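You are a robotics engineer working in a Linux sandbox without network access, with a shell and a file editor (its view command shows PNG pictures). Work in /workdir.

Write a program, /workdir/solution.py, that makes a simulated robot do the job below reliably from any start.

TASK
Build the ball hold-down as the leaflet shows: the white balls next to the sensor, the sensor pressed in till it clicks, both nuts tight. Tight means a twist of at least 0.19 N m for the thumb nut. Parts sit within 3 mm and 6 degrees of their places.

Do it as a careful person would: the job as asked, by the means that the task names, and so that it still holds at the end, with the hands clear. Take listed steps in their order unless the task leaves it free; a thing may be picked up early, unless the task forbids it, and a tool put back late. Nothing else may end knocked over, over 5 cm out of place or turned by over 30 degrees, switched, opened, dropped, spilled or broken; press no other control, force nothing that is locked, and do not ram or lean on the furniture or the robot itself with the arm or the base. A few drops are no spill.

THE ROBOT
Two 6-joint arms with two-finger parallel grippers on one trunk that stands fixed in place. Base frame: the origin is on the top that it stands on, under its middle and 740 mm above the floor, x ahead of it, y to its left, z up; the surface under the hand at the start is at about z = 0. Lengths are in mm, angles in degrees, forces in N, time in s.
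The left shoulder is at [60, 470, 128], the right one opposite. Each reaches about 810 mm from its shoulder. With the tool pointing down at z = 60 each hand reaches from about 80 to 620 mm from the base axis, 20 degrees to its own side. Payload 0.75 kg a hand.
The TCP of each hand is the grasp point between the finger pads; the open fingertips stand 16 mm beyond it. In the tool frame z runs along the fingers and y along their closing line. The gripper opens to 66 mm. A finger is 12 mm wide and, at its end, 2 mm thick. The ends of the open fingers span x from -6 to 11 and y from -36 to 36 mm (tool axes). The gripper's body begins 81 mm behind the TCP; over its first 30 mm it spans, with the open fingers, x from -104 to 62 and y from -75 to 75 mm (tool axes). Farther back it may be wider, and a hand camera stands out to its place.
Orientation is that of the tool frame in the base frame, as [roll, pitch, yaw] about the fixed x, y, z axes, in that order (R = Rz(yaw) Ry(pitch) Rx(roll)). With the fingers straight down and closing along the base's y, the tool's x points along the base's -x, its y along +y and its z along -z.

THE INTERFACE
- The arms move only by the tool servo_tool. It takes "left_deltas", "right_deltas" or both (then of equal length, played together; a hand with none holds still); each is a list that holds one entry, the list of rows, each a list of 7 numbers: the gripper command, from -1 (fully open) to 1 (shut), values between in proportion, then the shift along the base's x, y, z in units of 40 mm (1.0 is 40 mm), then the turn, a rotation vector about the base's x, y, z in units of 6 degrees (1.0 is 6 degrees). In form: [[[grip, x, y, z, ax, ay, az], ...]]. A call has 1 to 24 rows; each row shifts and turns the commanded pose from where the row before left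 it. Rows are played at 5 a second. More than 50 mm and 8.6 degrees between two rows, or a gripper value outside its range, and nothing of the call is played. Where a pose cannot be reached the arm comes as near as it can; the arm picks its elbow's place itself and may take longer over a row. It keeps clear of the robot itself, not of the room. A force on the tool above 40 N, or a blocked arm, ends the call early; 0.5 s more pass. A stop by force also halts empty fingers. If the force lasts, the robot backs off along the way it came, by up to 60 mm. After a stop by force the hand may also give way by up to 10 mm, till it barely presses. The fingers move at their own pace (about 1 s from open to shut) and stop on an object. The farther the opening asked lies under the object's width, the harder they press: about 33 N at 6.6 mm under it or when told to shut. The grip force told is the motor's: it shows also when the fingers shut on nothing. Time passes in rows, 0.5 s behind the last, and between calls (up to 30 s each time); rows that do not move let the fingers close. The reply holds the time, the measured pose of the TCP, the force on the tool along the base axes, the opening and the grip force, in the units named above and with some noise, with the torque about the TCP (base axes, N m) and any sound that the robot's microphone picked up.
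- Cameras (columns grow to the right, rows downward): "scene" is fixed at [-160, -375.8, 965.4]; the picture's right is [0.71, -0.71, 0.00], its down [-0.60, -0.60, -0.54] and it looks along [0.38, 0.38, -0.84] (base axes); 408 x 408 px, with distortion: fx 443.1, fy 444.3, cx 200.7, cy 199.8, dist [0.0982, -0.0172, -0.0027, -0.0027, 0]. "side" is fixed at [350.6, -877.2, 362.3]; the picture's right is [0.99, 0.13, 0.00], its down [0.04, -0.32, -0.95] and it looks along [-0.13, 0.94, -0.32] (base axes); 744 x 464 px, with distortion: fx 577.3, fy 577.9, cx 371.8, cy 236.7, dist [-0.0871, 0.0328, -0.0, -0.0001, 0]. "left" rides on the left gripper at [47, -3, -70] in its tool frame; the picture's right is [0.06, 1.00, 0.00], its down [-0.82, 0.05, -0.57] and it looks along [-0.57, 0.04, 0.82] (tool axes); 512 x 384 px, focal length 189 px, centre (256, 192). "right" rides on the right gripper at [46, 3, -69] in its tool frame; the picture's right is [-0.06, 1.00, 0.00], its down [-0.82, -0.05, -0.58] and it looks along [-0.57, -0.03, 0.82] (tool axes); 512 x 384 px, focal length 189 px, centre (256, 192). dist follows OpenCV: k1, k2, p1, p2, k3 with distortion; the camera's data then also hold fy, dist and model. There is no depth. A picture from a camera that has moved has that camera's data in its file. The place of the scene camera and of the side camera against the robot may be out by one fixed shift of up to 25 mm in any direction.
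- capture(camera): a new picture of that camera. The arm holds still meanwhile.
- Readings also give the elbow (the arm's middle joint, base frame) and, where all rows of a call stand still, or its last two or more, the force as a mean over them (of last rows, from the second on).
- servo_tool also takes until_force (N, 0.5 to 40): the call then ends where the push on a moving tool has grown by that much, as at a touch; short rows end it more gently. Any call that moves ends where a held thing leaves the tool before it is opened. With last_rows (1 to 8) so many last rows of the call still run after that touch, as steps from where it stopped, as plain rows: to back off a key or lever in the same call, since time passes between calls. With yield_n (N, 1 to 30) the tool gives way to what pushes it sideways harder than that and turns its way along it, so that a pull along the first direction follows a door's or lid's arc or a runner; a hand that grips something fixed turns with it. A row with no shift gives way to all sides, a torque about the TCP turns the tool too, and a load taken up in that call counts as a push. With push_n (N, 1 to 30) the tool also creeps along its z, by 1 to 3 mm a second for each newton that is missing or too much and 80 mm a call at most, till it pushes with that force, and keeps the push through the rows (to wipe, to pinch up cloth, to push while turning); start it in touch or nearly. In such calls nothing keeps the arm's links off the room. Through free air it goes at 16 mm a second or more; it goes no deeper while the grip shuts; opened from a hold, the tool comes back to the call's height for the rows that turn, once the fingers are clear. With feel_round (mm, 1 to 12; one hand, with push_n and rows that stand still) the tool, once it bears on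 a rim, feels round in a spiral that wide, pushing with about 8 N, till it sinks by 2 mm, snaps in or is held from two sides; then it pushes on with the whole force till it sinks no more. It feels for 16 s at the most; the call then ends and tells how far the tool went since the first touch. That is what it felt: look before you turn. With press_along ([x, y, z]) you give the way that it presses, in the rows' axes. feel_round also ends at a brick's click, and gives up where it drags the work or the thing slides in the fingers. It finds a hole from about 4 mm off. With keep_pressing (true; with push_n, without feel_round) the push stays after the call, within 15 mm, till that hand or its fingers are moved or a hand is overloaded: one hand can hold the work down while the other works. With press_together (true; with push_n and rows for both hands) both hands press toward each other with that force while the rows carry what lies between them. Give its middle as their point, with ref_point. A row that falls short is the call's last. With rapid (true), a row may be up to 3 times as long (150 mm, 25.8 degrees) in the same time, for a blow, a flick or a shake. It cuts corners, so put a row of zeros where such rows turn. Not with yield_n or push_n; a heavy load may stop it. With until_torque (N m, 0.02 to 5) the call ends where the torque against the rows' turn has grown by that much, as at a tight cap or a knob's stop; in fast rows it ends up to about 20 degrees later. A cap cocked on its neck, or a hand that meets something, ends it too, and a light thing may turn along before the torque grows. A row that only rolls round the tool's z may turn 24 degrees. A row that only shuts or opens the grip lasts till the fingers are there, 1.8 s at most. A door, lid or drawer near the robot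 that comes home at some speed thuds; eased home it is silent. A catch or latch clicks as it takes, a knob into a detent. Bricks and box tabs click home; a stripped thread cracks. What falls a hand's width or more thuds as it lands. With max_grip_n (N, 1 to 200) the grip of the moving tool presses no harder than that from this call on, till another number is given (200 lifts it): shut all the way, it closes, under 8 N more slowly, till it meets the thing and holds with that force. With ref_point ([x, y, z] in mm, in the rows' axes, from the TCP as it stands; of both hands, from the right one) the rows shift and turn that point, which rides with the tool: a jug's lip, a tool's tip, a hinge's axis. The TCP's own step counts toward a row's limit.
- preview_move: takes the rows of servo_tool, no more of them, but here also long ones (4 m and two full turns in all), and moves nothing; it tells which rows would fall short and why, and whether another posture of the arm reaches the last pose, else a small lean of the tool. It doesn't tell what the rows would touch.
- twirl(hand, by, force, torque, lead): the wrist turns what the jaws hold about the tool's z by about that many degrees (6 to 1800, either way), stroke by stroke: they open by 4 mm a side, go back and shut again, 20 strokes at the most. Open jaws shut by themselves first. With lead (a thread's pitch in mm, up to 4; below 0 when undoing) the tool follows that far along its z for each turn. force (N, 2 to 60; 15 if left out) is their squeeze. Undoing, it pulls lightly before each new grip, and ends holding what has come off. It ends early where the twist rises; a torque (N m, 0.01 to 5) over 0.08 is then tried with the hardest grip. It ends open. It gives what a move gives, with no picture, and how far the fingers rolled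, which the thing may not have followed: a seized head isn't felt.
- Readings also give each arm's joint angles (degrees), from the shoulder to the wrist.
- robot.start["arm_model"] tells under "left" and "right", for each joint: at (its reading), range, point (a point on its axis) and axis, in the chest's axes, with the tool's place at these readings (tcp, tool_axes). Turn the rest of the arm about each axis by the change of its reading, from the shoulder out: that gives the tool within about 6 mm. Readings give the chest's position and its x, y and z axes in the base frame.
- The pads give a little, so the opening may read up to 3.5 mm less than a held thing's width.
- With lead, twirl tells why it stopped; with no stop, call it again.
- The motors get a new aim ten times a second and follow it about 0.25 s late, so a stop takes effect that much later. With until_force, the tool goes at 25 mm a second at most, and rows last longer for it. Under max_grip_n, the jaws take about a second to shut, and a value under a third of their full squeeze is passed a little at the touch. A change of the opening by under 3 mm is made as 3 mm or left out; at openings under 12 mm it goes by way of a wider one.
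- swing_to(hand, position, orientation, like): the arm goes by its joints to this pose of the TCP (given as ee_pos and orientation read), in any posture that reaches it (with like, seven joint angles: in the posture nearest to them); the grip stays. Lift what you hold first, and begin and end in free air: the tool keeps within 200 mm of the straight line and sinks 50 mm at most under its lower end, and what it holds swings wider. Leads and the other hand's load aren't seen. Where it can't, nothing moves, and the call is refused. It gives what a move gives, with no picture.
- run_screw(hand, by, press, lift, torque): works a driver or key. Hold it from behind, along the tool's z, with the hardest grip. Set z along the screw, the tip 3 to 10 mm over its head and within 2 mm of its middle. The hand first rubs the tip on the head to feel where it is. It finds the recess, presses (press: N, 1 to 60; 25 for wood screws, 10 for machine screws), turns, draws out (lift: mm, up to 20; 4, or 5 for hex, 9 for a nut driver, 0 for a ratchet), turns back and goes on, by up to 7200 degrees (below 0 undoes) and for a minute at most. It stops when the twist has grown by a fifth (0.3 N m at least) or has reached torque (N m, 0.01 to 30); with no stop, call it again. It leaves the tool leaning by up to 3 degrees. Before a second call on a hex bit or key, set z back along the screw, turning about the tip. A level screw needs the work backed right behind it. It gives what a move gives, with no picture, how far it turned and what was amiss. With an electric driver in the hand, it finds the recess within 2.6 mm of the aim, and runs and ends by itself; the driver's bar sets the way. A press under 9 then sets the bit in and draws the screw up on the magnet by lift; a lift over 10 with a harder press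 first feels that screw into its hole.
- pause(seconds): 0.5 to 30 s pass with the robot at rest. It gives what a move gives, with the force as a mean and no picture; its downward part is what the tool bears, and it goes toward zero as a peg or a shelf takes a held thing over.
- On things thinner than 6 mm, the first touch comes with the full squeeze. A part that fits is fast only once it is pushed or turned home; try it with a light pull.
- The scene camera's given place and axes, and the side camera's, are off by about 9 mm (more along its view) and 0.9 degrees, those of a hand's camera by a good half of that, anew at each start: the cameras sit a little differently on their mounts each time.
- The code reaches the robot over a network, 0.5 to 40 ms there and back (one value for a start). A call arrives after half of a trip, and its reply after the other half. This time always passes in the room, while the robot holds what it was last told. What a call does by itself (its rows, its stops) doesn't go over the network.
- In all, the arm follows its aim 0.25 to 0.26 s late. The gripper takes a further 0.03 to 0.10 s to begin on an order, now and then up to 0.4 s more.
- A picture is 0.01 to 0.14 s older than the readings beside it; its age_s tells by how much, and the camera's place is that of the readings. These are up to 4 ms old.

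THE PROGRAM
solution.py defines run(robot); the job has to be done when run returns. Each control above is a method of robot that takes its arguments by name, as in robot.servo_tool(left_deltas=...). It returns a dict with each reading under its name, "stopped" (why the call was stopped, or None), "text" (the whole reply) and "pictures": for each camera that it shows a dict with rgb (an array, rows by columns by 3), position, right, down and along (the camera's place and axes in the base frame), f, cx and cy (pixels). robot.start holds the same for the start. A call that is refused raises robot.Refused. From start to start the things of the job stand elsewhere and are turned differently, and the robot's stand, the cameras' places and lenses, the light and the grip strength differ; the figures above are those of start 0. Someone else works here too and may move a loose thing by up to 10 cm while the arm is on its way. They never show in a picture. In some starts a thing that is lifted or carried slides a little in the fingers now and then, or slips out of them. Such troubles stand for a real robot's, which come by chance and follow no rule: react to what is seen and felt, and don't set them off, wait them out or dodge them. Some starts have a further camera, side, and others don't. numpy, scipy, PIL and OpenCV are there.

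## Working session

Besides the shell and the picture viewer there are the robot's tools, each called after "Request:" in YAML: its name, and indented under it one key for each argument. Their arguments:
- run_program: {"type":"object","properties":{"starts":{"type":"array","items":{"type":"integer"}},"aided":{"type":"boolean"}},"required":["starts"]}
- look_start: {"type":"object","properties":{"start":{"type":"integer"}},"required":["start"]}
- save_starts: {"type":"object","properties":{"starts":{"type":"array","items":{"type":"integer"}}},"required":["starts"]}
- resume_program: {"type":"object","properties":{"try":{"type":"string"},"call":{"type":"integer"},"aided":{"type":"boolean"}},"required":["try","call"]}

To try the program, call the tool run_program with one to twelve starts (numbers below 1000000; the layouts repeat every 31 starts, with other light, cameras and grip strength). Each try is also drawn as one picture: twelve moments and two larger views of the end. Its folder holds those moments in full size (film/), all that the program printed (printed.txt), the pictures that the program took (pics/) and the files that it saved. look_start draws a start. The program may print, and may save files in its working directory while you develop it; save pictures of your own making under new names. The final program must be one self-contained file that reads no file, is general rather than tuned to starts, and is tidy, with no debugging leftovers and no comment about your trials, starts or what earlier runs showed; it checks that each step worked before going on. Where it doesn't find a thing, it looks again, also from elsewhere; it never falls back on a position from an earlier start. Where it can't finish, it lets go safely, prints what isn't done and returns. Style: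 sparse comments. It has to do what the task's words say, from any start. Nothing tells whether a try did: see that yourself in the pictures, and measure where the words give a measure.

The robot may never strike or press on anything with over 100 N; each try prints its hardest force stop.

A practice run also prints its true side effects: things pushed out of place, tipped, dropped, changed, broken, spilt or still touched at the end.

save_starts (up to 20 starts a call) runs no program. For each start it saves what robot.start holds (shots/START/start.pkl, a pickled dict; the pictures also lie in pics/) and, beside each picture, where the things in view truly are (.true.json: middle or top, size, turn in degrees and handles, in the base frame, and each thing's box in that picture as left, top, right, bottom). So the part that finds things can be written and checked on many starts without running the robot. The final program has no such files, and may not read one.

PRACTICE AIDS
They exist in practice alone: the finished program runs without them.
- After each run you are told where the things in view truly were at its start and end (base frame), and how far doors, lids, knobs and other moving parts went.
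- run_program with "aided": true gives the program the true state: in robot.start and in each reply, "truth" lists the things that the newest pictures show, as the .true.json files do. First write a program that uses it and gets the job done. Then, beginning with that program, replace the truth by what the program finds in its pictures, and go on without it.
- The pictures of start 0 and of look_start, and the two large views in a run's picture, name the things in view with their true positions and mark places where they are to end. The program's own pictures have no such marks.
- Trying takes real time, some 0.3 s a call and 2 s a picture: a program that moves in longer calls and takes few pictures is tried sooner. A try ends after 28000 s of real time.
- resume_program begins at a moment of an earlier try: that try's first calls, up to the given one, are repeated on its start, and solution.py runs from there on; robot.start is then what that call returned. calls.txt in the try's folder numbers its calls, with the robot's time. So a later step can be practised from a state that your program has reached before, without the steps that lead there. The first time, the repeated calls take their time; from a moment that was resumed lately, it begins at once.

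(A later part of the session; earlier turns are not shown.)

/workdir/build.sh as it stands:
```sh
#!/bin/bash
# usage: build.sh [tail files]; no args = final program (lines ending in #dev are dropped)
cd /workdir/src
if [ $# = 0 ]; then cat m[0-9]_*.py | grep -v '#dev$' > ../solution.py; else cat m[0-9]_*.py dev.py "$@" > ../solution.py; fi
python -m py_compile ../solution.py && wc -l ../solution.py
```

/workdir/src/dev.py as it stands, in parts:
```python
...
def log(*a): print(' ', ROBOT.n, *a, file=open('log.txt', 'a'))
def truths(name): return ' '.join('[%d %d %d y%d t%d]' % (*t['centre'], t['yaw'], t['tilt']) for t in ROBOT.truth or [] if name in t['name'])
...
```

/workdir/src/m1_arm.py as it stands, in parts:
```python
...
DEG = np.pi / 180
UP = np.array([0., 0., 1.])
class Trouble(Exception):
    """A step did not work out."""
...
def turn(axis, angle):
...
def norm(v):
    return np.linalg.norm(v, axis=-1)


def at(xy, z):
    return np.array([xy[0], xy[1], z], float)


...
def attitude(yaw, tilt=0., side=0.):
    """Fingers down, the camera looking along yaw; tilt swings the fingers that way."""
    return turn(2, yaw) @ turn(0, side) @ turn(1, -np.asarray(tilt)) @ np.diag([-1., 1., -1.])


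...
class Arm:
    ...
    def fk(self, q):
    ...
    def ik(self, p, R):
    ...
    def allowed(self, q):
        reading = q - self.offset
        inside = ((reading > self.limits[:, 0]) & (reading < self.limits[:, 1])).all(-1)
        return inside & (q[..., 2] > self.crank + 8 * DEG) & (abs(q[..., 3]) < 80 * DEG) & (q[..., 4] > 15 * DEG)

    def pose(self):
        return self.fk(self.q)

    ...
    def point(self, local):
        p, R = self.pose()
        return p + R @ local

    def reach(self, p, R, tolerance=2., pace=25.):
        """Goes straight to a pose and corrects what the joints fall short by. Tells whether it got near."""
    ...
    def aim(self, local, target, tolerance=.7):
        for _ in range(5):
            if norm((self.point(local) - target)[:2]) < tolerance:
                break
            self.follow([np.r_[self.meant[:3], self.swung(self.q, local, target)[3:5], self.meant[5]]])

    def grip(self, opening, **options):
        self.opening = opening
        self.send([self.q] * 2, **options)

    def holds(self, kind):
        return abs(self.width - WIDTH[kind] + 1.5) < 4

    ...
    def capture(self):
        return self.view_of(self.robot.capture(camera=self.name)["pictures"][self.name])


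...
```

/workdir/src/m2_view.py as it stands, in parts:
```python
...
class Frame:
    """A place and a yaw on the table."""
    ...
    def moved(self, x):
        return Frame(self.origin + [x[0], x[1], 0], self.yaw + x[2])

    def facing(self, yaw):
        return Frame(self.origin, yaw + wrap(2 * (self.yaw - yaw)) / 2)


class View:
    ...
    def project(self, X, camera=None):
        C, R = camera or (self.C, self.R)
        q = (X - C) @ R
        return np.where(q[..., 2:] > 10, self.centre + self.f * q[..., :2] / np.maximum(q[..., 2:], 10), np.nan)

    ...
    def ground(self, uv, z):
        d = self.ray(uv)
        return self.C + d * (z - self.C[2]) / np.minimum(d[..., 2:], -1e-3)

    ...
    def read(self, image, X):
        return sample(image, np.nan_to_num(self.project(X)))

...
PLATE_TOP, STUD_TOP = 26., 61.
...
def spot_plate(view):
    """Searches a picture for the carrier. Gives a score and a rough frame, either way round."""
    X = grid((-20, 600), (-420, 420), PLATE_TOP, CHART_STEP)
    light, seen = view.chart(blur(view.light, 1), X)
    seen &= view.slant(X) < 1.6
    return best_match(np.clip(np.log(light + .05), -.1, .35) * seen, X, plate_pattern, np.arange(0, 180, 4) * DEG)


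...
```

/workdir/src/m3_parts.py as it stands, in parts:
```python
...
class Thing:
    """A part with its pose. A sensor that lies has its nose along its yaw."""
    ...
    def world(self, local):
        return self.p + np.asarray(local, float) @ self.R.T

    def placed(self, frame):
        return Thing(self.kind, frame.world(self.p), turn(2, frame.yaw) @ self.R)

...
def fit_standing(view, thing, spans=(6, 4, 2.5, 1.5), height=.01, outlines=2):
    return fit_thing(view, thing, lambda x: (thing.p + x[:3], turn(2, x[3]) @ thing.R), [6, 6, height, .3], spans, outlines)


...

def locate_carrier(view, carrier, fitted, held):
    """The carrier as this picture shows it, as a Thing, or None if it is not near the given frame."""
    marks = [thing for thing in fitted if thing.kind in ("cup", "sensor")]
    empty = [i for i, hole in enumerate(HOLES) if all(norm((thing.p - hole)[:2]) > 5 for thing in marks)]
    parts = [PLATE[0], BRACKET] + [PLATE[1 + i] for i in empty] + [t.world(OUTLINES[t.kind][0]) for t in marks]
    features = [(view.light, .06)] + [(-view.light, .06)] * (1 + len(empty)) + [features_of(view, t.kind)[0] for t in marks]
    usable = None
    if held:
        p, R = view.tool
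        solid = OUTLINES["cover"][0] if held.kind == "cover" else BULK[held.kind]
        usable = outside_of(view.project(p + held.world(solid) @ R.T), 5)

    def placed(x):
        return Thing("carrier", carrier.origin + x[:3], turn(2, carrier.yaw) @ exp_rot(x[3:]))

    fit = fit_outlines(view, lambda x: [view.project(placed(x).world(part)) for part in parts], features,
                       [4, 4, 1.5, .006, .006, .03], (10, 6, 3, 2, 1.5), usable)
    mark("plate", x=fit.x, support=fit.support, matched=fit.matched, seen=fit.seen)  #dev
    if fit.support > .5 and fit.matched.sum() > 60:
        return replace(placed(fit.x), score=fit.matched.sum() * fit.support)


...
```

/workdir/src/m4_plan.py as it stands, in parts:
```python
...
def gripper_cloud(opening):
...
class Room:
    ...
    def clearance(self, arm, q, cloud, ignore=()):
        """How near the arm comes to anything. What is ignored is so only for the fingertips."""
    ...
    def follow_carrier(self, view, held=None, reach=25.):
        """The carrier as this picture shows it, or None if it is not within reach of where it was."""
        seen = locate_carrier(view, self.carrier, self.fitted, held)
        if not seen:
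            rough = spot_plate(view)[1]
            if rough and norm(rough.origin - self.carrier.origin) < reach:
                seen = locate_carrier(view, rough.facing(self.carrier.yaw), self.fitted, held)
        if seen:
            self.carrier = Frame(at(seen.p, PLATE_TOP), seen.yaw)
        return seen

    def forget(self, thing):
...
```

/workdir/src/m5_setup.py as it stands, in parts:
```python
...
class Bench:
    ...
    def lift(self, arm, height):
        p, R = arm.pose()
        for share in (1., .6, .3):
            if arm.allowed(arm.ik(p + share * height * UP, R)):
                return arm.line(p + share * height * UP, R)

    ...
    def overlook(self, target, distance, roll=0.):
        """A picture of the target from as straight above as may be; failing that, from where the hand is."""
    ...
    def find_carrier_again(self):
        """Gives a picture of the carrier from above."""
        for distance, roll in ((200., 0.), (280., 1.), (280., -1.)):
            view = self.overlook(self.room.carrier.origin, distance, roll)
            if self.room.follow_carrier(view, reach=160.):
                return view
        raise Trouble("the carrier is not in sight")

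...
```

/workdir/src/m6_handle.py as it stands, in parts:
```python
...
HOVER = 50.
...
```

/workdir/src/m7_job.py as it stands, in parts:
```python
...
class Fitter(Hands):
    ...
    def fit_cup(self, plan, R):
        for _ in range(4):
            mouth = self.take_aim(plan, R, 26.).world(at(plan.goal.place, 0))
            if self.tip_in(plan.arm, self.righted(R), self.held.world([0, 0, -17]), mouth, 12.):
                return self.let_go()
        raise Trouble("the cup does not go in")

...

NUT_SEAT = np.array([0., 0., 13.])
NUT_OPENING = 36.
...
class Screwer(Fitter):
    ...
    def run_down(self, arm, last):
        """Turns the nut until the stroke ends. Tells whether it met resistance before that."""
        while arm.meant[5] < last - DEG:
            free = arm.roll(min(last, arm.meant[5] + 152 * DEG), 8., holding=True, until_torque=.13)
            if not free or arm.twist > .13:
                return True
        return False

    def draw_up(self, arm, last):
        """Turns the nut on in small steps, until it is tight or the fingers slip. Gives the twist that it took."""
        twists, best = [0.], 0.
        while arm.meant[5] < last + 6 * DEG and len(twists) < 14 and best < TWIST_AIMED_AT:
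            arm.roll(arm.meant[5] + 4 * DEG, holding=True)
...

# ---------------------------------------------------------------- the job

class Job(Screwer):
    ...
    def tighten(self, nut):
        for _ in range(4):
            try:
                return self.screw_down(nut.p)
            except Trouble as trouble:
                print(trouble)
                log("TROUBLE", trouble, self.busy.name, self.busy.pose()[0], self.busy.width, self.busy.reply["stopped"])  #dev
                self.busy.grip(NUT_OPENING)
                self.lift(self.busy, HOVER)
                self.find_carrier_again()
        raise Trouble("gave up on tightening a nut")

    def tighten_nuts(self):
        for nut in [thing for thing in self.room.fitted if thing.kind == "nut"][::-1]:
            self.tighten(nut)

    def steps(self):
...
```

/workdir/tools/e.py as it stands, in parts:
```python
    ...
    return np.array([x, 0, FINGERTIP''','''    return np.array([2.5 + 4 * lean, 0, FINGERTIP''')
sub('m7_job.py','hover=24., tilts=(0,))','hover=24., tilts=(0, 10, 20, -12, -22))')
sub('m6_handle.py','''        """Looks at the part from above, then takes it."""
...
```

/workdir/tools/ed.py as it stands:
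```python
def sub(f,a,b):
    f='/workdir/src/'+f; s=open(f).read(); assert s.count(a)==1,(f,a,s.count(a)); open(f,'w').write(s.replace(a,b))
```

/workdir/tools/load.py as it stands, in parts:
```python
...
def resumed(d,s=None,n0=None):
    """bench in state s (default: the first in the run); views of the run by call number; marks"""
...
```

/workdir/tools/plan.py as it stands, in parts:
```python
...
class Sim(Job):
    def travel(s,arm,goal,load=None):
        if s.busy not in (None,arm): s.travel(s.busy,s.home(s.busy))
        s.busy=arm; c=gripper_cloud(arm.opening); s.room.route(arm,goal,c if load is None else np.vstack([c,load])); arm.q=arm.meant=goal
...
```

```bash
cd /workdir/tools; python - <<'E'
from ed import sub
sub('m3_parts.py','def locate_carrier(view, carrier, fitted, held):','def locate_carrier(view, carrier, fitted, held, least):')
sub('m3_parts.py','''    if fit.support > .5 and fit.matched.sum() > 60:
        return replace(placed(fit.x), score=fit.matched.sum() * fit.support)
''','''    plain = fit.support > least and fit.matched.sum() > 60
    return replace(placed(fit.x), score=fit.matched.sum() * fit.support) if plain else None
''')
sub('m4_plan.py','''        seen = locate_carrier(view, self.carrier, self.fitted, held)
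        if not seen:
            rough = spot_plate(view)[1]
            if rough and norm(rough.origin - self.carrier.origin) < reach:
                seen = locate_carrier(view, rough.facing(self.carrier.yaw), self.fitted, held)
        if seen:
            self.carrier = Frame(at(seen.p, PLATE_TOP), seen.yaw)
        return seen
''','''        seen = reach <= 25 and locate_carrier(view, self.carrier, self.fitted, held, .64)
        if not seen:
            rough = spot_plate(view)[1]
            frames = [Frame(frame.world([shift, 0, 0]), frame.yaw) for shift in range(-56, 57, 14)
                      for frame in ([self.carrier, rough.facing(self.carrier.yaw)] if rough else [self.carrier])]
            fits = [locate_carrier(view, frame, self.fitted, held, .46) for frame in frames]
            seen = max(filter(None, fits), key=lambda fit: fit.score, default=None)
        if not seen or norm(seen.p - self.carrier.origin) > reach:
            return None
        self.carrier = Frame(at(seen.p, PLATE_TOP), seen.yaw)
        return seen
''')
s=open('/workdir/src/m7_job.py').read()
a=s.index('NUT_SEAT = '); b=s.index('# ---------------------------------------------------------------- the job')
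s=s[:a]+'''ON_AXIS, ON_PADS = np.array([0., 0., 13.]), np.array([2.5, 0., 12.5])
NUT_OPENING = 36.
SEATED_NUT, LOOSE_NUT = PLATE_TOP + 26, PLATE_TOP + 32.5
ROLL_FRICTION = .04
SNUG, TIGHT, AMPLY_TIGHT = .09, .205, .26


class Screwer(Fitter):
    """Turns a nut down stroke by stroke with the wrist. Twists are in N m."""

    def above(self, arm, p, roll):
        return np.r_[arm.ik(p + ON_AXIS, attitude(0.))[:5], roll]

    def sweep(self, arm, p):
        """The first and the last roll of the longest stroke that this arm has room for round a nut at p."""
        rolls = np.arange(-150, 151, 10) * DEG
        poses = np.array([self.above(arm, p, roll) for roll in rolls])
        clear = self.room.clearance(arm, poses, gripper_cloud(NUT_OPENING), ("plate", "studs", "fitted")) > 5
        clear &= arm.allowed(poses) & arm.allowed(self.above(arm, p + 24 * UP, 0.))
        runs = [run for run in np.split(rolls, np.flatnonzero(np.diff(clear)) + 1) if clear[rolls == run[0]]]
        run = max(runs, key=len, default=[0.])
        return run[0], run[-1]

    def grasp_nut(self, arm, nut, seat):
        """Centres the open fingers on a nut on its stud and shuts them. Keeps the nut's place up to date."""
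        for _ in range(3):
            view = arm.capture()
            self.room.follow_carrier(view)
            seen, fit = fit_standing(view, nut, (12, 8, 5, 3, 2, 1.5), 2.5)
            if fit.support < .45:
                raise Trouble("the nut is not seen on its stud")
            nut.p = view.ground(view.project(seen.p), np.clip(.6 * nut.p[2] + .4 * seen.p[2], SEATED_NUT, LOOSE_NUT))
            R = arm.fk(self.above(arm, nut.p, arm.meant[5]))[1]
            error = arm.point(seat) - nut.p
            if norm(error[:2]) > 3 or abs(error[2]) > 1.7 or arm.pose()[1][2, 2] > -np.cos(1.6 * DEG):
                arm.reach(nut.p - R @ seat, R, 1.7, 12.)
            if norm(error) < 8 and abs(arm.point(seat) - nut.p)[2] < 3:
                break
        arm.aim(seat, nut.p)
        arm.grip(0.)
        if not arm.holds("nut"):
            raise Trouble("the fingers miss the nut")

    def run_down(self, arm, last):
        """Turns the nut until the stroke ends. Tells whether it went freely all the way."""
        start, width = arm.pose()[0], arm.width
        for roll in np.linspace(arm.meant[5], last, 2 + int((last - arm.meant[5]) / (76 * DEG)))[1:]:
            free = arm.roll(roll, 8., holding=True, until_torque=.07)
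            if not free or arm.twist > SNUG + ROLL_FRICTION or width - arm.width > 1 or norm(arm.pose()[0] - start) > 5.5:
                return False
        return True

    def draw_up(self, arm):
        """Turns the nut on in small steps, until the fingers have slipped over a ridge. Gives the twist that it took."""
        twists, best, start = [0.], 0., arm.pose()[0]
        while len(twists) < (13 if best > SNUG else 6) and norm(arm.pose()[0] - start) < 4 and arm.holds("nut"):
            arm.roll(arm.meant[5] + 3 * DEG, holding=True)
            twists.append(arm.twist - ROLL_FRICTION)
            best = max(best, np.mean(twists[-2:]))
            if best > TIGHT and np.mean(twists[-2:]) < best - .07:
                break
        log("twists", *("%.2f" % t for t in twists[1:]), "best %.3f" % best, truths("nut"))  #dev
        return best

    def make_tight(self, arm, nut, roll):
        """Draws the nut up with fresh grips. Gives the greatest twist that it took."""
        best = 0.
        for count in range(6):
            arm.roll(roll + 7 * count * DEG)
            self.grasp_nut(arm, nut, ON_PADS)
            best = max(best, self.draw_up(arm))
            arm.grip(NUT_OPENING)
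            if best < SNUG or best > AMPLY_TIGHT or (best > TIGHT and count >= 2):
                break
        return best

    def screw_down(self, part):
        """Gives the twist that the nut took in the end."""
        nut = part.placed(self.room.carrier)
        sweeps = {arm: self.sweep(arm, at(nut.p, SEATED_NUT)) for arm in self.arms}
        arm = max(self.arms, key=lambda arm: np.ptp(sweeps[arm]) - norm(nut.p - arm.shoulder) / 300)
        first, last = sweeps[arm]
        if last - first < 75 * DEG:
            raise Trouble("there is no room to turn the nut")
        arm.opening = NUT_OPENING
        self.travel(arm, self.above(arm, nut.p + 24 * UP, first))
        nut = part.placed(self.room.carrier) if self.room.follow_carrier(arm.capture()) else nut
        for _ in range(4 + int(20 * np.pi / (last - first))):
            self.grasp_nut(arm, nut, ON_AXIS)
            free = self.run_down(arm, last)
            log("stroke", arm.name, "%.0f..%.0f z %.1f" % (first / DEG, arm.q[5] / DEG, nut.p[2]), arm.point(ON_AXIS) - nut.p, "T %.2f" % arm.twist, arm.width, truths("carrier"))  #dev
            nut.p[2] -= (arm.q[5] - first) / (2 * np.pi)
            part.p[2] = nut.p[2] - PLATE_TOP
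            arm.grip(NUT_OPENING)
            twist = 0. if free else self.make_tight(arm, nut, np.clip(arm.meant[5] - 30 * DEG, first, last - 72 * DEG))
            if twist > SNUG:
                self.lift(arm, HOVER)
                if nut.p[2] > SEATED_NUT + 3.5:
                    raise Trouble("the nut sticks above its seat")
                return twist
            arm.roll(first)
        raise Trouble("the nut does not come down to its seat")


'''+s[b:]
open('/workdir/src/m7_job.py','w').write(s)
sub('m7_job.py','''        for _ in range(4):
            try:
                return self.screw_down(nut.p)
''','''        for _ in range(4):
            try:
                if self.screw_down(nut) > TIGHT:
                    return True
''')
sub('m7_job.py','''        raise Trouble("gave up on tightening a nut")

    def tighten_nuts(self):
        for nut in [thing for thing in self.room.fitted if thing.kind == "nut"][::-1]:
            self.tighten(nut)
''','''        return False

    def tighten_nuts(self):
        if not all([self.tighten(thing) for thing in self.room.fitted[::-1] if thing.kind == "nut"]):
            raise Trouble("a nut did not take the full twist")
''')
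E
cd ..; ./build.sh x0.py; cd tools; cat > t1.py <<'E'
from load import *
import sys
for d in runs('034'):
  b=resumed(d); S=[(m['n'],m['state']) for m in b.marks if 'state' in m]
  P=sorted(set(m['n'] for m in b.marks if m['tag']=='plate'))[::3]
  out=[];t0=time.time()
  for n in P:
    if n not in b.V: continue
    st=[s for k,s in S if k<=n][-1]; b.room.fitted=[Thing(**t) for t in st['fitted']]; held=st['held'] and b.V[n].width<45 and Thing(**st['held'])
    v=b.V[n]; c=[t for t in v.truth or [] if t['name']=='ball carrier']
    if not c: continue
    c=c[0]; yaw=c['yaw']*DEG; T=Frame(at(np.array(c['centre'])-19.5*turn(2,yaw)[:,0],26),yaw)
    rng=np.random.default_rng(n); b.room.carrier=T.moved([*rng.uniform(-60,60,2),rng.uniform(-.4,.4)])
    s=b.room.follow_carrier(v,held or None,160.)
    out.append('%d:%s'%(n,'%.0f'%norm((s.p-T.origin)[:2]) if s else '-'))
  print(d,*out,'%.1f s each'%((time.time()-t0)/len(out)))
E
python t1.py
```

```text
1849 ../solution.py
034_start0 57:4 80:4 104:4 128:4 147:4 174:4 195:5 221:4 242:4 284:3 321:4 363:4 369:58 391:58 420:58 445:- 462:2 487:3 1.3 s each
034_start1 57:2 78:2 103:3 123:2 150:2 171:2 198:2 218:2 1.3 s each
034_start2 60:4 80:5 103:5 122:5 150:5 170:5 197:4 216:5 253:- 284:5 401:- 1.3 s each
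034_start3 60:3 83:4 106:4 133:4 153:3 180:4 200:- 226:4 245:4 277:3 310:3 343:3 1.4 s each
034_start4 57:6 78:6 103:7 124:6 151:6 170:6 199:- 218:6 245:6 290:6 320:- 361:6 368:6 399:55 425:55 463:- 472:- 481:- 490:6 511:6 1.4 s each
034_start5 59:6 79:6 103:6 128:4 157:5 176:6 202:5 221:5 258:- 291:4 315:4 354:- 381:- 423:- 448:- 486:- 516:- 553:4 582:- 617:- 665:- 698:- 730:- 763:4 797:4 1.6 s each
```

```bash
cd /workdir/tools; python - <<'E'
from ed import sub
sub('m5_setup.py','''        for distance, roll in ((200., 0.), (280., 1.), (280., -1.)):
            view = self.overlook(self.room.carrier.origin, distance, roll)
            if self.room.follow_carrier(view, reach=160.):
                return view
''','''        for distance, roll in ((220., 0.), (220., .5), (290., 1.), (290., -1.), (220., -.5)):
            before = self.room.carrier.origin
            view = self.overlook(before, distance, roll)
            if self.room.follow_carrier(view, reach=160.) and norm(self.room.carrier.origin - before) < 20:
                return view
''')
E
cd ..; ./build.sh x0.py
```

```text
1850 ../solution.py
```

Request:
run_program:
  starts: [1,2,3,4,5,6,15,7]
  aided: true

```text
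start 1: the program ran to its end; ended at 1007 s after 653 calls; force stops 0; side effects: none; picture: runs/036_start1/film.png
truly, at the start (base frame, mm): ball carrier middle [265.0, 32.0, 31.0], turned -92.0 degrees; ball cup middle [-45.0, 203.0, 11.0], turned -158.0 degrees; ball cup middle [376.0, 97.0, 11.0], turned -93.0 degrees; ball cup middle [120.0, 43.0, 11.0], turned -59.0 degrees; ball cup middle [23.0, 155.0, 11.0], turned -168.0 degrees; ball cup middle [-19.0, 307.0, 11.0], turned 164.0 degrees; ball cup middle [385.0, 175.0, 11.0], turned -153.0 degrees; steel ball middle [278.0, -214.0, 22.0], turned -91.0 degrees; steel ball middle [83.0, -34.0, 13.0], turned 50.0 degrees; steel ball middle [263.0, -347.0, 13.0], turned 8.0 degrees; steel ball middle [139.0, -137.0, 13.0], turned -28.0 degrees; nylon ball middle [279.0, -164.0, 22.0], turned -91.0 degrees; nylon ball middle [86.0, -300.0, 13.0], turned 10.0 degrees; ball cover middle [445.0, 404.0, 14.0], turned 68.0 degrees; thumb nut middle [375.0, -76.0, 7.0], turned -65.0 degrees; thumb nut middle [365.0, -153.0, 7.0], turned 53.0 degrees
truly, at the end (base frame, mm): ball carrier middle [260.0, 31.0, 31.0], turned -93.0 degrees; ball cup middle [292.0, 103.0, 25.0], turned -139.0 degrees; ball cup middle [289.0, 49.0, 25.0], turned -85.0 degrees; ball cup middle [286.0, -4.0, 25.0], turned -31.0 degrees; ball cup middle [235.0, 52.0, 25.0], turned -169.0 degrees; ball cup middle [238.0, 106.0, 25.0], turned 152.0 degrees; ball cup middle [231.0, -2.0, 25.0], turned -106.0 degrees; steel ball middle [238.0, 106.0, 23.0], turned -76.0 degrees; steel ball middle [292.0, 103.0, 23.0], turned 9.0 degrees; steel ball middle [235.0, 52.0, 23.0], turned 36.0 degrees; steel ball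 middle [289.0, 49.0, 23.0], turned -44.0 degrees; nylon ball middle [286.0, -4.0, 23.0], turned -98.0 degrees; nylon ball middle [231.0, -2.0, 23.0], turned 28.0 degrees; ball cover middle [261.0, 51.0, 54.0], turned -93.0 degrees; thumb nut middle [267.0, 145.0, 52.0], turned -66.0 degrees; thumb nut middle [256.0, -43.0, 52.0], turned 1.0 degrees
all steps gone through

start 2: the program ran to its end; ended at 1035 s after 676 calls; force stops 0; side effects: none; picture: runs/036_start2/film.png
truly, at the start (base frame, mm): ball carrier middle [275.0, 21.0, 31.0], turned 90.0 degrees; ball cup middle [110.0, 206.0, 11.0], turned -2.0 degrees; ball cup middle [328.0, 275.0, 11.0], turned -156.0 degrees; ball cup middle [135.0, 338.0, 11.0], turned 71.0 degrees; ball cup middle [267.0, 351.0, 11.0], turned -36.0 degrees; ball cup middle [174.0, 211.0, 11.0], turned -98.0 degrees; ball cup middle [323.0, 194.0, 11.0], turned 1.0 degrees; steel ball middle [290.0, -270.0, 22.0], turned -90.0 degrees; steel ball middle [395.0, -145.0, 13.0], turned 180.0 degrees; steel ball middle [290.0, -320.0, 22.0], turned -90.0 degrees; steel ball middle [176.0, -167.0, 13.0], turned 118.0 degrees; nylon ball middle [404.0, -83.0, 13.0], turned 69.0 degrees; nylon ball middle [191.0, -399.0, 13.0], turned -126.0 degrees; ball cover middle [488.0, 257.0, 14.0], turned -36.0 degrees; thumb nut middle [419.0, -231.0, 7.0], turned -133.0 degrees; thumb nut middle [367.0, -223.0, 7.0], turned -13.0 degrees
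truly, at the end (base frame, mm): ball carrier middle [279.0, 9.0, 31.0], turned 85.0 degrees; ball cup middle [245.0, -61.0, 25.0], turned -19.0 degrees; ball cup middle [304.0, -12.0, 25.0], turned 165.0 degrees; ball cup middle [299.0, -66.0, 25.0], turned -174.0 degrees; ball cup middle [309.0, 42.0, 25.0], turned -70.0 degrees; ball cup middle [255.0, 46.0, 25.0], turned 138.0 degrees; ball cup middle [250.0, -8.0, 25.0], turned 66.0 degrees; steel ball middle [304.0, -12.0, 23.0], turned -128.0 degrees; steel ball middle [245.0, -61.0, 23.0], turned 145.0 degrees; steel ball middle [250.0, -8.0, 23.0], turned -75.0 degrees; steel ball middle [299.0, -66.0, 23.0], turned 71.0 degrees; nylon ball middle [309.0, 42.0, 23.0], turned -37.0 degrees; nylon ball middle [255.0, 46.0, 23.0], turned -85.0 degrees; ball cover middle [277.0, -10.0, 54.0], turned 85.0 degrees; thumb nut middle [285.0, 84.0, 52.0], turned -84.0 degrees; thumb nut middle [269.0, -104.0, 52.0], turned 29.0 degrees
all steps gone through

start 3: the program ran to its end; ended at 1071 s after 672 calls; force stops 0; side effects: none; picture: runs/036_start3/film.png
truly, at the start (base frame, mm): ball carrier middle [334.0, 28.0, 31.0], turned -85.0 degrees; ball cup middle [497.0, 269.0, 11.0], turned -42.0 degrees; ball cup middle [212.0, 9.0, 11.0], turned 37.0 degrees; ball cup middle [196.0, 366.0, 11.0], turned -130.0 degrees; ball cup middle [181.0, 81.0, 11.0], turned -45.0 degrees; ball cup middle [226.0, 264.0, 11.0], turned -20.0 degrees; ball cup middle [288.0, 352.0, 11.0], turned 146.0 degrees; steel ball middle [295.0, -260.0, 25.0], turned -178.0 degrees; steel ball middle [183.0, -111.0, 13.0], turned 3.0 degrees; steel ball middle [283.0, -440.0, 13.0], turned -124.0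 degrees; steel ball middle [241.0, -273.0, 22.0], turned -89.0 degrees; nylon ball middle [290.0, -221.0, 22.0], turned -89.0 degrees; nylon ball middle [149.0, -309.0, 13.0], turned -36.0 degrees; ball cover middle [382.0, 290.0, 14.0], turned -89.0 degrees; thumb nut middle [377.0, -200.0, 7.0], turned 38.0 degrees; thumb nut middle [412.0, -308.0, 7.0], turned -152.0 degrees
truly, at the end (base frame, mm): ball carrier middle [328.0, 26.0, 31.0], turned -86.0 degrees; ball cup middle [354.0, 47.0, 25.0], turned -175.0 degrees; ball cup middle [304.0, -10.0, 25.0], turned 65.0 degrees; ball cup middle [358.0, -7.0, 25.0], turned 60.0 degrees; ball cup middle [350.0, 101.0, 25.0], turned -53.0 degrees; ball cup middle [300.0, 43.0, 25.0], turned -59.0 degrees; ball cup middle [296.0, 97.0, 25.0], turned 25.0 degrees; steel ball middle [354.0, 47.0, 23.0], turned 127.0 degrees; steel ball middle [300.0, 43.0, 23.0], turned -2.0 degrees; steel ball middle [350.0, 101.0, 23.0], turned -57.0 degrees; steel ball middle [296.0, 97.0, 23.0], turned -45.0 degrees; nylon ball middle [304.0, -10.0, 23.0], turned -29.0 degrees; nylon ball middle [358.0, -7.0, 23.0], turned -10.0 degrees; ball cover middle [326.0, 45.0, 53.0], turned 94.0 degrees; thumb nut middle [334.0, -48.0, 52.0], turned -11.0 degrees; thumb nut middle [320.0, 139.0, 52.0], turned 87.0 degrees
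all steps gone through

start 4: the program ran to its end; ended at 965 s after 621 calls; force stops 0; side effects: none; picture: runs/036_start4/film.png
truly, at the start (base frame, mm): ball carrier middle [310.0, -5.0, 31.0], turned -90.0 degrees; ball cup middle [110.0, 75.0, 11.0], turned 82.0 degrees; ball cup middle [405.0, -31.0, 11.0], turned -62.0 degrees; ball cup middle [211.0, 46.0, 11.0], turned -22.0 degrees; ball cup middle [140.0, 289.0, 11.0], turned -66.0 degrees; ball cup middle [169.0, 368.0, 11.0], turned -18.0 degrees; ball cup middle [274.0, 468.0, 11.0], turned 97.0 degrees; steel ball middle [267.0, -265.0, 25.0], turned 122.0 degrees; steel ball middle [253.0, -185.0, 13.0], turned -94.0 degrees; steel ball middle [276.0, -353.0, 25.0], turned -1.0 degrees; steel ball middle [242.0, -314.0, 22.0], turned -69.0 degrees; nylon ball middle [417.0, -88.0, 13.0], turned -11.0 degrees; nylon ball middle [141.0, -287.0, 13.0], turned 162.0 degrees; ball cover middle [464.0, 362.0, 14.0], turned -89.0 degrees; thumb nut middle [404.0, -173.0, 7.0], turned -68.0 degrees; thumb nut middle [399.0, -246.0, 7.0], turned 32.0 degrees
truly, at the end (base frame, mm): ball carrier middle [307.0, -5.0, 31.0], turned -91.0 degrees; ball cup middle [335.0, 15.0, 25.0], turned 61.0 degrees; ball cup middle [280.0, -39.0, 25.0], turned 67.0 degrees; ball cup middle [334.0, -39.0, 25.0], turned 17.0 degrees; ball cup middle [335.0, 69.0, 25.0], turned -47.0 degrees; ball cup middle [281.0, 69.0, 25.0], turned -30.0 degrees; ball cup middle [281.0, 15.0, 25.0], turned 157.0 degrees; steel ball middle [281.0, 15.0, 23.0], turned 121.0 degrees; steel ball middle [335.0, 15.0, 23.0], turned -132.0 degrees; steel ball middle [281.0, 69.0, 23.0], turned 76.0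 degrees; steel ball middle [335.0, 69.0, 23.0], turned -45.0 degrees; nylon ball middle [280.0, -39.0, 23.0], turned 12.0 degrees; nylon ball middle [334.0, -39.0, 23.0], turned 163.0 degrees; ball cover middle [307.0, 15.0, 53.0], turned -91.0 degrees; thumb nut middle [307.0, -79.0, 52.0], turned -136.0 degrees; thumb nut middle [309.0, 109.0, 52.0], turned 49.0 degrees
the left arm was stopped on its way
all steps gone through

start 5: the program ran to its end; ended at 1233 s after 834 calls; force stops 0; side effects: none; picture: runs/036_start5/film.png
truly, at the start (base frame, mm): ball carrier middle [323.0, -19.0, 31.0], turned 22.0 degrees; ball cup middle [230.0, 301.0, 11.0], turned -72.0 degrees; ball cup middle [106.0, 137.0, 11.0], turned -160.0 degrees; ball cup middle [96.0, 248.0, 11.0], turned 105.0 degrees; ball cup middle [328.0, 167.0, 11.0], turned 84.0 degrees; ball cup middle [188.0, 429.0, 11.0], turned -67.0 degrees; ball cup middle [178.0, 223.0, 11.0], turned -26.0 degrees; steel ball middle [290.0, -270.0, 22.0], turned -90.0 degrees; steel ball middle [84.0, -164.0, 13.0], turned 119.0 degrees; steel ball middle [290.0, -320.0, 22.0], turned -90.0 degrees; steel ball middle [248.0, -276.0, 25.0], turned -4.0 degrees; nylon ball middle [245.0, -147.0, 13.0], turned 72.0 degrees; nylon ball middle [120.0, -302.0, 13.0], turned 133.0 degrees; ball cover middle [461.0, 341.0, 14.0], turned 90.0 degrees; thumb nut middle [451.0, -202.0, 7.0], turned -156.0 degrees; thumb nut middle [385.0, -199.0, 7.0], turned 91.0 degrees
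truly, at the end (base frame, mm): ball carrier middle [321.0, -14.0, 31.0], turned 25.0 degrees; ball cup middle [315.0, -46.0, 25.0], turned -100.0 degrees; ball cup middle [341.0, 25.0, 25.0], turned -90.0 degrees; ball cup middle [266.0, -69.0, 25.0], turned -174.0 degrees; ball cup middle [292.0, 2.0, 25.0], turned 78.0 degrees; ball cup middle [364.0, -24.0, 25.0], turned -65.0 degrees; ball cup middle [243.0, -20.0, 25.0], turned -103.0 degrees; steel ball middle [292.0, 2.0, 23.0], turned -107.0 degrees; steel ball middle [315.0, -46.0, 23.0], turned 120.0 degrees; steel ball middle [266.0, -69.0, 23.0], turned -106.0 degrees; steel ball middle [243.0, -20.0, 23.0], turned 57.0 degrees; nylon ball middle [364.0, -24.0, 23.0], turned 31.0 degrees; nylon ball middle [341.0, 25.0, 23.0], turned 115.0 degrees; ball cover middle [303.0, -22.0, 54.0], turned -155.0 degrees; thumb nut middle [388.0, 18.0, 52.0], turned -91.0 degrees; thumb nut middle [218.0, -62.0, 52.0], turned 147.0 degrees
the cup does not go in
the nut does not go onto the stud
all steps gone through

start 6: the program ran to its end; ended at 1174 s after 850 calls; force stops 0; side effects: none; picture: runs/036_start6/film.png
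truly, at the start (base frame, mm): ball carrier middle [325.0, -3.0, 31.0], turned -1.0 degrees; ball cup middle [225.0, 317.0, 11.0], turned 27.0 degrees; ball cup middle [169.0, 203.0, 11.0], turned -132.0 degrees; ball cup middle [288.0, 123.0, 11.0], turned -163.0 degrees; ball cup middle [127.0, 51.0, 11.0], turned -37.0 degrees; ball cup middle [52.0, 199.0, 11.0], turned 136.0 degrees; ball cup middle [349.0, 268.0, 11.0], turned -28.0 degrees; steel ball middle [294.0, -297.0, 22.0], turned -92.0 degrees; steel ball middle [216.0, -102.0, 13.0], turned -21.0 degrees; steel ball middle [292.0, -347.0, 22.0], turned -92.0 degrees; steel ball middle [244.0, -295.0, 22.0], turned -92.0 degrees; nylon ball middle [160.0, -143.0, 13.0], turned 44.0 degrees; nylon ball middle [87.0, -287.0, 13.0], turned -34.0 degrees; ball cover middle [506.0, 381.0, 14.0], turned 121.0 degrees; thumb nut middle [421.0, -219.0, 7.0], turned -119.0 degrees; thumb nut middle [483.0, -267.0, 7.0], turned 33.0 degrees
truly, at the end (base frame, mm): ball carrier middle [323.0, -7.0, 31.0], turned -3.0 degrees; ball cup middle [356.0, -36.0, 25.0], turned 34.0 degrees; ball cup middle [248.0, -31.0, 25.0], turned -82.0 degrees; ball cup middle [251.0, 23.0, 25.0], turned 136.0 degrees; ball cup middle [303.0, -33.0, 25.0], turned -18.0 degrees; ball cup middle [305.0, 21.0, 25.0], turned 146.0 degrees; ball cup middle [358.0, 18.0, 25.0], turned 2.0 degrees; steel ball middle [251.0, 23.0, 23.0], turned -132.0 degrees; steel ball middle [303.0, -33.0, 23.0], turned -41.0 degrees; steel ball middle [305.0, 21.0, 23.0], turned -49.0 degrees; steel ball middle [248.0, -31.0, 23.0], turned 25.0 degrees; nylon ball middle [356.0, -36.0, 23.0], turned 2.0 degrees; nylon ball middle [358.0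, 18.0, 23.0], turned -82.0 degrees; ball cover middle [303.0, -6.0, 53.0], turned 177.0 degrees; thumb nut middle [210.0, -2.0, 52.0], turned -73.0 degrees; thumb nut middle [397.0, -11.0, 52.0], turned 40.0 degrees
the cup is not where it was seen
the nut is not seen in its place
all steps gone through

start 15: the program ran to its end; ended at 708 s after 435 calls; force stops 0; side effects: none; picture: runs/036_start15/film.png
truly, at the start (base frame, mm): ball carrier middle [267.0, -10.0, 31.0], turned -176.0 degrees; ball cup middle [172.0, 314.0, 11.0], turned 26.0 degrees; ball cup middle [261.0, 224.0, 11.0], turned -93.0 degrees; ball cup middle [394.0, 172.0, 11.0], turned 91.0 degrees; ball cup middle [114.0, 148.0, 11.0], turned 114.0 degrees; ball cup middle [20.0, 282.0, 11.0], turned 96.0 degrees; ball cup middle [370.0, 268.0, 11.0], turned -102.0 degrees; steel ball middle [265.0, -264.0, 25.0], turned 8.0 degrees; steel ball middle [356.0, -108.0, 13.0], turned 6.0 degrees; steel ball middle [310.0, -412.0, 13.0], turned -41.0 degrees; steel ball middle [99.0, -195.0, 13.0], turned -27.0 degrees; nylon ball middle [355.0, -170.0, 13.0], turned 156.0 degrees; ball cover middle [466.0, 408.0, 14.0], turned 140.0 degrees; thumb nut middle [457.0, -248.0, 7.0], turned -112.0 degrees; thumb nut middle [403.0, -205.0, 7.0], turned 17.0 degrees; card sensor middle [376.0, -388.0, 13.0], turned 126.0 degrees
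truly, at the end (base frame, mm): ball carrier middle [266.0, -9.0, 31.0], turned -176.0 degrees; ball cup middle [287.0, -34.0, 25.0], turned 97.0 degrees; ball cup middle [284.0, 20.0, 25.0], turned -102.0 degrees; ball cup middle [337.0, 24.0, 25.0], turned 120.0 degrees; ball cup middle [229.0, 16.0, 25.0], turned 44.0 degrees; ball cup middle [341.0, -31.0, 25.0], turned -115.0 degrees; ball cup middle [233.0, -38.0, 25.0], turned -132.0 degrees; steel ball middle [341.0, -31.0, 23.0], turned 9.0 degrees; steel ball middle [337.0, 24.0, 23.0], turned -13.0 degrees; steel ball middle [284.0, 20.0, 23.0], turned -4.0 degrees; nylon ball middle [229.0, 16.0, 23.0], turned -123.0 degrees; ball cover middle [466.0, 408.0, 14.0], turned 140.0 degrees; thumb nut middle [457.0, -248.0, 7.0], turned -112.0 degrees; thumb nut middle [403.0, -205.0, 7.0], turned 17.0 degrees; card sensor middle [441.0, -390.0, 19.0], turned 0.0 degrees; ball rest middle [265.0, -270.0, 6.0], turned -90.0 degrees
the left arm was stopped on its way
the sensor is not where it was seen
no sensor is in sight
no sensor is in sight
no sensor is in sight
gave up on the sensor
not done: the sensor, pressing the sensor home, the cover, the nuts, tightening the nuts

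start 7: the program ran to its end; ended at 1078 s after 716 calls; force stops 0; side effects: none; picture: runs/036_start7/film.png
truly, at the start (base frame, mm): ball carrier middle [284.0, 57.0, 31.0], turned -86.0 degrees; ball cup middle [414.0, -53.0, 11.0], turned 1.0 degrees; ball cup middle [259.0, 255.0, 11.0], turned 19.0 degrees; ball cup middle [215.0, -117.0, 11.0], turned -174.0 degrees; ball cup middle [119.0, 114.0, 11.0], turned 31.0 degrees; ball cup middle [103.0, 206.0, 11.0], turned 29.0 degrees; ball cup middle [92.0, 328.0, 11.0], turned -71.0 degrees; steel ball middle [303.0, -272.0, 25.0], turned 47.0 degrees; steel ball middle [178.0, -207.0, 13.0], turned -52.0 degrees; steel ball middle [224.0, -432.0, 13.0], turned 29.0 degrees; steel ball middle [152.0, -267.0, 13.0], turned -75.0 degrees; nylon ball middle [290.0, -220.0, 22.0], turned -90.0 degrees; nylon ball middle [102.0, -240.0, 13.0], turned 170.0 degrees; ball cover middle [495.0, 360.0, 14.0], turned 131.0 degrees; thumb nut middle [420.0, -136.0, 7.0], turned 51.0 degrees; thumb nut middle [380.0, -236.0, 7.0], turned -26.0 degrees
truly, at the end (base frame, mm): ball carrier middle [279.0, 60.0, 31.0], turned -84.0 degrees; ball cup middle [304.0, 82.0, 25.0], turned 3.0 degrees; ball cup middle [309.0, 29.0, 25.0], turned 85.0 degrees; ball cup middle [257.0, 22.0, 25.0], turned -141.0 degrees; ball cup middle [250.0, 76.0, 25.0], turned 13.0 degrees; ball cup middle [298.0, 136.0, 25.0], turned 61.0 degrees; ball cup middle [244.0, 130.0, 25.0], turned -108.0 degrees; steel ball middle [250.0, 76.0, 23.0], turned 53.0 degrees; steel ball middle [304.0, 82.0, 23.0], turned -19.0 degrees; steel ball middle [298.0, 136.0, 23.0], turned 104.0 degrees; steel ball middle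 [244.0, 130.0, 23.0], turned -114.0 degrees; nylon ball middle [309.0, 29.0, 23.0], turned -78.0 degrees; nylon ball middle [257.0, 22.0, 23.0], turned -168.0 degrees; ball cover middle [277.0, 79.0, 54.0], turned 97.0 degrees; thumb nut middle [267.0, 172.0, 52.0], turned 92.0 degrees; thumb nut middle [287.0, -14.0, 52.0], turned 10.0 degrees
the cup is not where it was seen
all steps gone through
```

```bash
cd /workdir; for s in 1 2 3 4 5 6 7 15; do echo "== $s"; grep -E "twists|TROUBLE|pressed|pushed" runs/036_start$s/log.txt | cut -c1-170; done
```

```text
== 1
  277 pressed 15 [  0.4   0.9 -18.6] True
  364 twists 0.02 0.01 0.01 0.04 -0.00 best 0.027 [269 146 58 y-84 t0] [262 -42 58 y22 t0]
  393 twists 0.00 0.03 0.01 0.03 0.01 best 0.021 [269 146 57 y-88 t0] [262 -42 58 y23 t0]
  470 twists 0.10 0.18 0.20 0.19 0.16 0.13 0.09 0.10 0.21 0.25 0.24 0.19 best 0.244 [267 146 52 y-62 t0] [262 -42 58 y23 t0]
  482 twists 0.19 0.22 0.15 0.18 0.10 0.06 best 0.208 [267 146 52 y-63 t0] [262 -42 58 y23 t0]
  498 twists 0.16 0.12 0.11 0.12 0.18 0.21 0.24 0.21 0.18 0.16 0.07 best 0.227 [267 146 52 y-65 t0] [262 -42 58 y23 t0]
  590 twists 0.08 0.07 0.11 0.12 0.13 0.15 0.17 0.19 0.10 0.17 0.23 0.15 best 0.199 [267 145 52 y-66 t0] [257 -43 52 y6 t0]
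  610 twists 0.19 0.17 0.13 0.05 0.08 0.09 0.17 0.16 0.17 0.13 0.15 0.04 best 0.178 [267 145 52 y-66 t0] [257 -43 52 y4 t0]
  627 twists 0.10 0.12 0.10 0.11 0.16 0.17 0.19 0.16 0.16 0.09 0.16 0.22 best 0.190 [267 145 52 y-66 t0] [257 -43 52 y3 t0]
  646 twists 0.06 0.14 0.18 0.17 0.20 0.14 0.12 0.11 0.14 0.22 0.27 0.21 best 0.246 [267 145 52 y-66 t0] [256 -43 52 y1 t0]
== 2
  270 pressed 15 [ -0.8   0.3 -18.6] True
  369 twists 0.06 0.04 0.04 0.06 0.05 best 0.058 [286 86 58 y-105 t0] [274 -102 58 y48 t0]
  386 twists 0.02 0.06 -0.00 0.01 0.03 best 0.040 [286 86 58 y-169 t0] [274 -102 58 y48 t0]
  431 twists -0.01 0.03 0.04 0.01 -0.00 best 0.033 [286 86 55 y-30 t0] [274 -102 58 y48 t0]
  477 twists 0.01 0.05 0.01 0.04 0.06 best 0.048 [285 86 53 y137 t0] [274 -102 58 y48 t0]
  503 twists 0.15 0.11 0.12 0.13 0.18 0.22 0.23 0.23 0.16 0.17 0.16 0.18 best 0.230 [286 86 52 y-79 t0] [274 -102 58 y48 t0]
  518 twists 0.14 0.10 0.13 0.21 0.21 0.23 0.22 0.14 0.14 best 0.227 [285 86 52 y-80 t0] [274 -102 58 y48 t0]
  534 twists 0.11 0.17 0.24 0.18 0.22 0.17 0.17 0.19 0.17 0.21 0.28 0.24 best 0.261 [285 86 52 y-82 t0] [274 -102 58 y48 t0]
  623 twists 0.00 0.01 0.04 0.02 0.03 best 0.028 [285 84 52 y-83 t0] [269 -103 53 y26 t0]
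  646 twists -0.03 0.04 0.03 -0.03 0.02 best 0.036 [285 84 52 y-83 t0] [269 -103 53 y-63 t0]
  669 twists 0.19 0.20 0.23 0.26 0.29 0.22 0.18 best 0.274 [285 84 52 y-84 t0] [269 -104 52 y29 t0]
== 3
  295 pressed 15 [ -2.1  -0.5 -18.5] True
  450 twists 0.02 -0.01 0.03 0.03 -0.00 best 0.030 [338 -46 58 y9 t0] [320 141 53 y28 t0]
  477 twists 0.20 0.24 0.23 0.17 0.27 0.28 0.33 0.38 0.30 0.26 best 0.354 [338 -46 58 y9 t0] [320 141 52 y89 t0]
  511 twists 0.04 -0.02 0.04 0.01 0.02 best 0.024 [337 -47 57 y44 t0] [320 140 52 y88 t0]
  555 twists 0.06 0.03 0.02 -0.03 0.05 best 0.048 [336 -47 55 y111 t0] [320 140 52 y88 t0]
  574 twists 0.01 -0.03 -0.01 0.05 0.04 best 0.044 [336 -47 55 y22 t0] [320 140 52 y88 t0]
  591 twists 0.01 -0.01 0.03 0.01 0.06 best 0.032 [336 -47 55 y0 t0] [320 140 52 y88 t0]
  612 twists 0.02 0.01 0.03 0.00 0.03 best 0.020 [336 -47 55 y-87 t0] [320 140 52 y88 t0]
  665 twists 0.17 0.21 0.28 0.27 0.27 0.22 0.08 best 0.273 [334 -48 52 y-11 t0] [320 139 52 y87 t0]
== 4
  108 TROUBLE the left arm was stopped on its way left [331.6 103.6 145.5] 0.0 stopped in row 13 (left hand): the held thing left the tool; the commanded pose is now the 
  295 pressed 15 [ -0.1   0.5 -18.3] True
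  390 twists 0.03 0.00 0.02 0.01 0.02 best 0.015 [310 -79 58 y-98 t0] [309 109 57 y103 t0]
  471 twists 0.18 0.21 0.29 0.29 0.34 0.33 0.26 0.24 best 0.335 [310 -78 58 y-98 t0] [309 110 52 y50 t0]
  517 twists 0.04 0.01 0.03 0.04 -0.00 best 0.035 [308 -79 56 y4 t0] [308 109 52 y49 t0]
  540 twists -0.03 -0.03 -0.00 -0.02 0.04 best 0.008 [308 -79 56 y-85 t0] [308 109 52 y49 t0]
  614 twists 0.10 0.17 0.23 0.24 0.26 0.32 0.25 0.29 0.26 0.22 0.19 best 0.290 [307 -79 52 y-136 t0] [309 109 52 y49 t0]
== 5
  151 TROUBLE the cup does not go in left [372.7 -19.7  46.7] 38.6 None
  309 pressed 15 [  1.    0.3 -18.3] True
  410 TROUBLE the nut does not go onto the stud right [401.4  13.   79.1] 24.9 None
  461 twists 0.02 0.00 0.02 0.04 0.04 best 0.036 [394 8 58 y-156 t0] [219 -61 58 y162 t0]
  494 twists 0.04 -0.01 0.03 -0.01 0.01 best 0.020 [393 10 57 y-117 t0] [219 -61 58 y162 t0]
  542 twists 0.02 -0.02 -0.02 0.03 0.01 best 0.019 [391 14 55 y-51 t0] [218 -61 58 y163 t0]
  559 twists 0.01 0.04 -0.00 0.01 -0.00 best 0.025 [391 14 55 y-102 t0] [218 -61 58 y163 t0]
  594 twists 0.02 0.03 -0.02 0.02 0.00 best 0.028 [390 16 54 y-118 t0] [218 -61 58 y164 t0]
  626 twists -0.02 0.02 -0.00 0.00 -0.01 best 0.007 [389 17 53 y-84 t0] [218 -61 58 y164 t0]
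  671 twists 0.22 0.19 0.15 0.15 0.17 0.24 0.32 0.32 0.27 0.20 best 0.323 [389 18 52 y-92 t0] [218 -61 58 y165 t0]
  706 twists 0.05 -0.01 -0.00 0.00 0.01 best 0.024 [388 18 52 y-91 t0] [218 -62 57 y162 t0]
  776 twists 0.04 0.03 0.01 0.07 0.07 best 0.067 [388 18 52 y-91 t0] [218 -61 53 y64 t0]
  799 twists -0.01 0.01 0.04 0.05 -0.00 best 0.045 [388 18 52 y-91 t0] [218 -62 53 y45 t0]
  827 twists 0.16 0.12 0.14 0.18 0.23 0.23 0.25 0.30 0.33 0.19 0.17 best 0.315 [388 18 52 y-91 t0] [218 -62 52 y147 t0]
== 6
  100 TROUBLE the cup is not where it was seen left [224.8 314.6  74. ] 65.6 None
  281 pressed 15 [  1.    0.6 -18.9] True
  368 TROUBLE the nut is not seen in its place right [397.5  -5.3  98.6] 37.6 None
  405 twists 0.05 -0.00 0.04 0.04 0.02 best 0.041 [211 0 58 y-49 t0] [399 -3 57 y91 t0]
  437 twists 0.04 -0.00 -0.02 0.06 -0.01 best 0.028 [210 0 58 y-50 t0] [398 -6 56 y91 t0]
  471 twists -0.00 0.04 0.02 0.04 0.03 best 0.033 [210 0 58 y-50 t0] [398 -7 55 y118 t0]
  495 twists -0.02 -0.04 0.01 0.05 0.01 best 0.032 [210 0 58 y-50 t0] [398 -7 55 y89 t0]
  518 twists 0.04 0.04 0.06 0.05 0.04 best 0.054 [210 0 58 y-50 t0] [398 -7 55 y9 t0]
  539 twists 0.03 0.02 0.04 0.00 0.01 best 0.031 [210 0 58 y-50 t0] [398 -7 55 y-16 t0]
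  559 twists 0.04 0.05 0.02 0.00 0.02 best 0.046 [210 0 58 y-50 t0] [398 -8 55 y-81 t0]
  603 twists 0.01 0.03 0.04 0.04 0.00 best 0.040 [210 0 58 y-51 t0] [398 -9 53 y-6 t0]
  629 twists 0.18 0.17 0.19 0.30 0.27 0.30 0.32 0.30 0.27 0.22 0.19 best 0.313 [210 0 58 y-51 t0] [398 -10 52 y39 t0]
  664 twists 0.02 0.03 0.00 0.05 0.01 best 0.033 [210 0 57 y-23 t0] [398 -10 52 y39 t0]
  695 twists 0.02 0.03 0.02 0.03 0.04 best 0.032 [210 0 56 y-1 t0] [398 -10 52 y39 t0]
  721 twists 0.04 0.03 0.03 -0.00 0.03 best 0.034 [210 -1 55 y13 t0] [398 -10 52 y40 t0]
  751 twists 0.02 0.03 0.00 0.02 0.06 best 0.038 [210 -1 54 y35 t0] [398 -10 52 y40 t0]
  773 twists 0.03 0.05 0.05 0.04 0.08 best 0.058 [210 -2 54 y10 t0] [398 -10 52 y40 t0]
  815 twists 0.03 0.03 0.04 0.01 0.04 best 0.033 [210 -1 52 y85 t0] [397 -10 52 y40 t0]
  843 twists 0.19 0.19 0.25 0.36 0.32 0.34 0.30 0.27 0.20 best 0.339 [210 -2 52 y-73 t0] [397 -11 52 y40 t0]
== 7
  68 TROUBLE the cup is not where it was seen left [262.5 251.2  76.3] 66.0 None
  302 pressed 15 [ -1.9   0.3 -13.8] False
  303 pressed 22 [ -1.9  -0.3 -18.5] True
  460 twists 0.01 0.04 0.03 0.02 0.03 best 0.035 [267 171 53 y84 t0] [286 -16 58 y27 t0]
  476 twists 0.00 0.02 0.03 0.05 0.02 best 0.042 [267 171 53 y65 t0] [286 -16 58 y27 t0]
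  510 twists 0.15 0.19 0.21 0.28 0.24 0.23 0.19 0.16 best 0.260 [266 172 52 y95 t0] [286 -15 58 y27 t0]
  521 twists 0.20 0.24 0.26 0.23 0.22 0.18 0.16 best 0.251 [266 172 52 y93 t0] [286 -15 58 y27 t0]
  533 twists 0.24 0.20 0.20 0.16 0.10 best 0.221 [266 172 52 y92 t0] [286 -15 58 y27 t0]
  578 twists 0.06 0.03 0.05 0.04 0.02 best 0.048 [266 172 52 y92 t0] [287 -15 56 y74 t0]
  608 twists -0.00 0.04 0.01 0.01 0.02 best 0.027 [266 172 52 y92 t0] [287 -15 55 y102 t0]
  626 twists 0.05 0.02 0.00 0.03 0.04 best 0.034 [266 172 52 y92 t0] [287 -15 55 y58 t0]
  663 twists 0.02 0.03 0.04 0.02 -0.02 best 0.033 [266 172 52 y92 t0] [287 -15 54 y71 t0]
  709 twists 0.14 0.16 0.23 0.24 0.26 0.27 0.20 0.20 0.17 best 0.262 [267 172 52 y92 t0] [287 -14 52 y10 t0]
== 15
  116 TROUBLE the left arm was stopped on its way left [264.2  90.5 112.3] 0.0 stopped in row 11 (left hand): the held thing left the tool; the commanded pose is now the 
  273 TROUBLE the sensor is not where it was seen right [ 441.3 -390.9   86.9] 66.0 None
  325 TROUBLE no sensor is in sight left [241.6 480.1 168.2] 65.8 None
  377 TROUBLE no sensor is in sight right [ 567.9 -479.8  166.6] 66.0 None
  429 TROUBLE no sensor is in sight left [237.4 477.4 168.4] 65.8 None
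```

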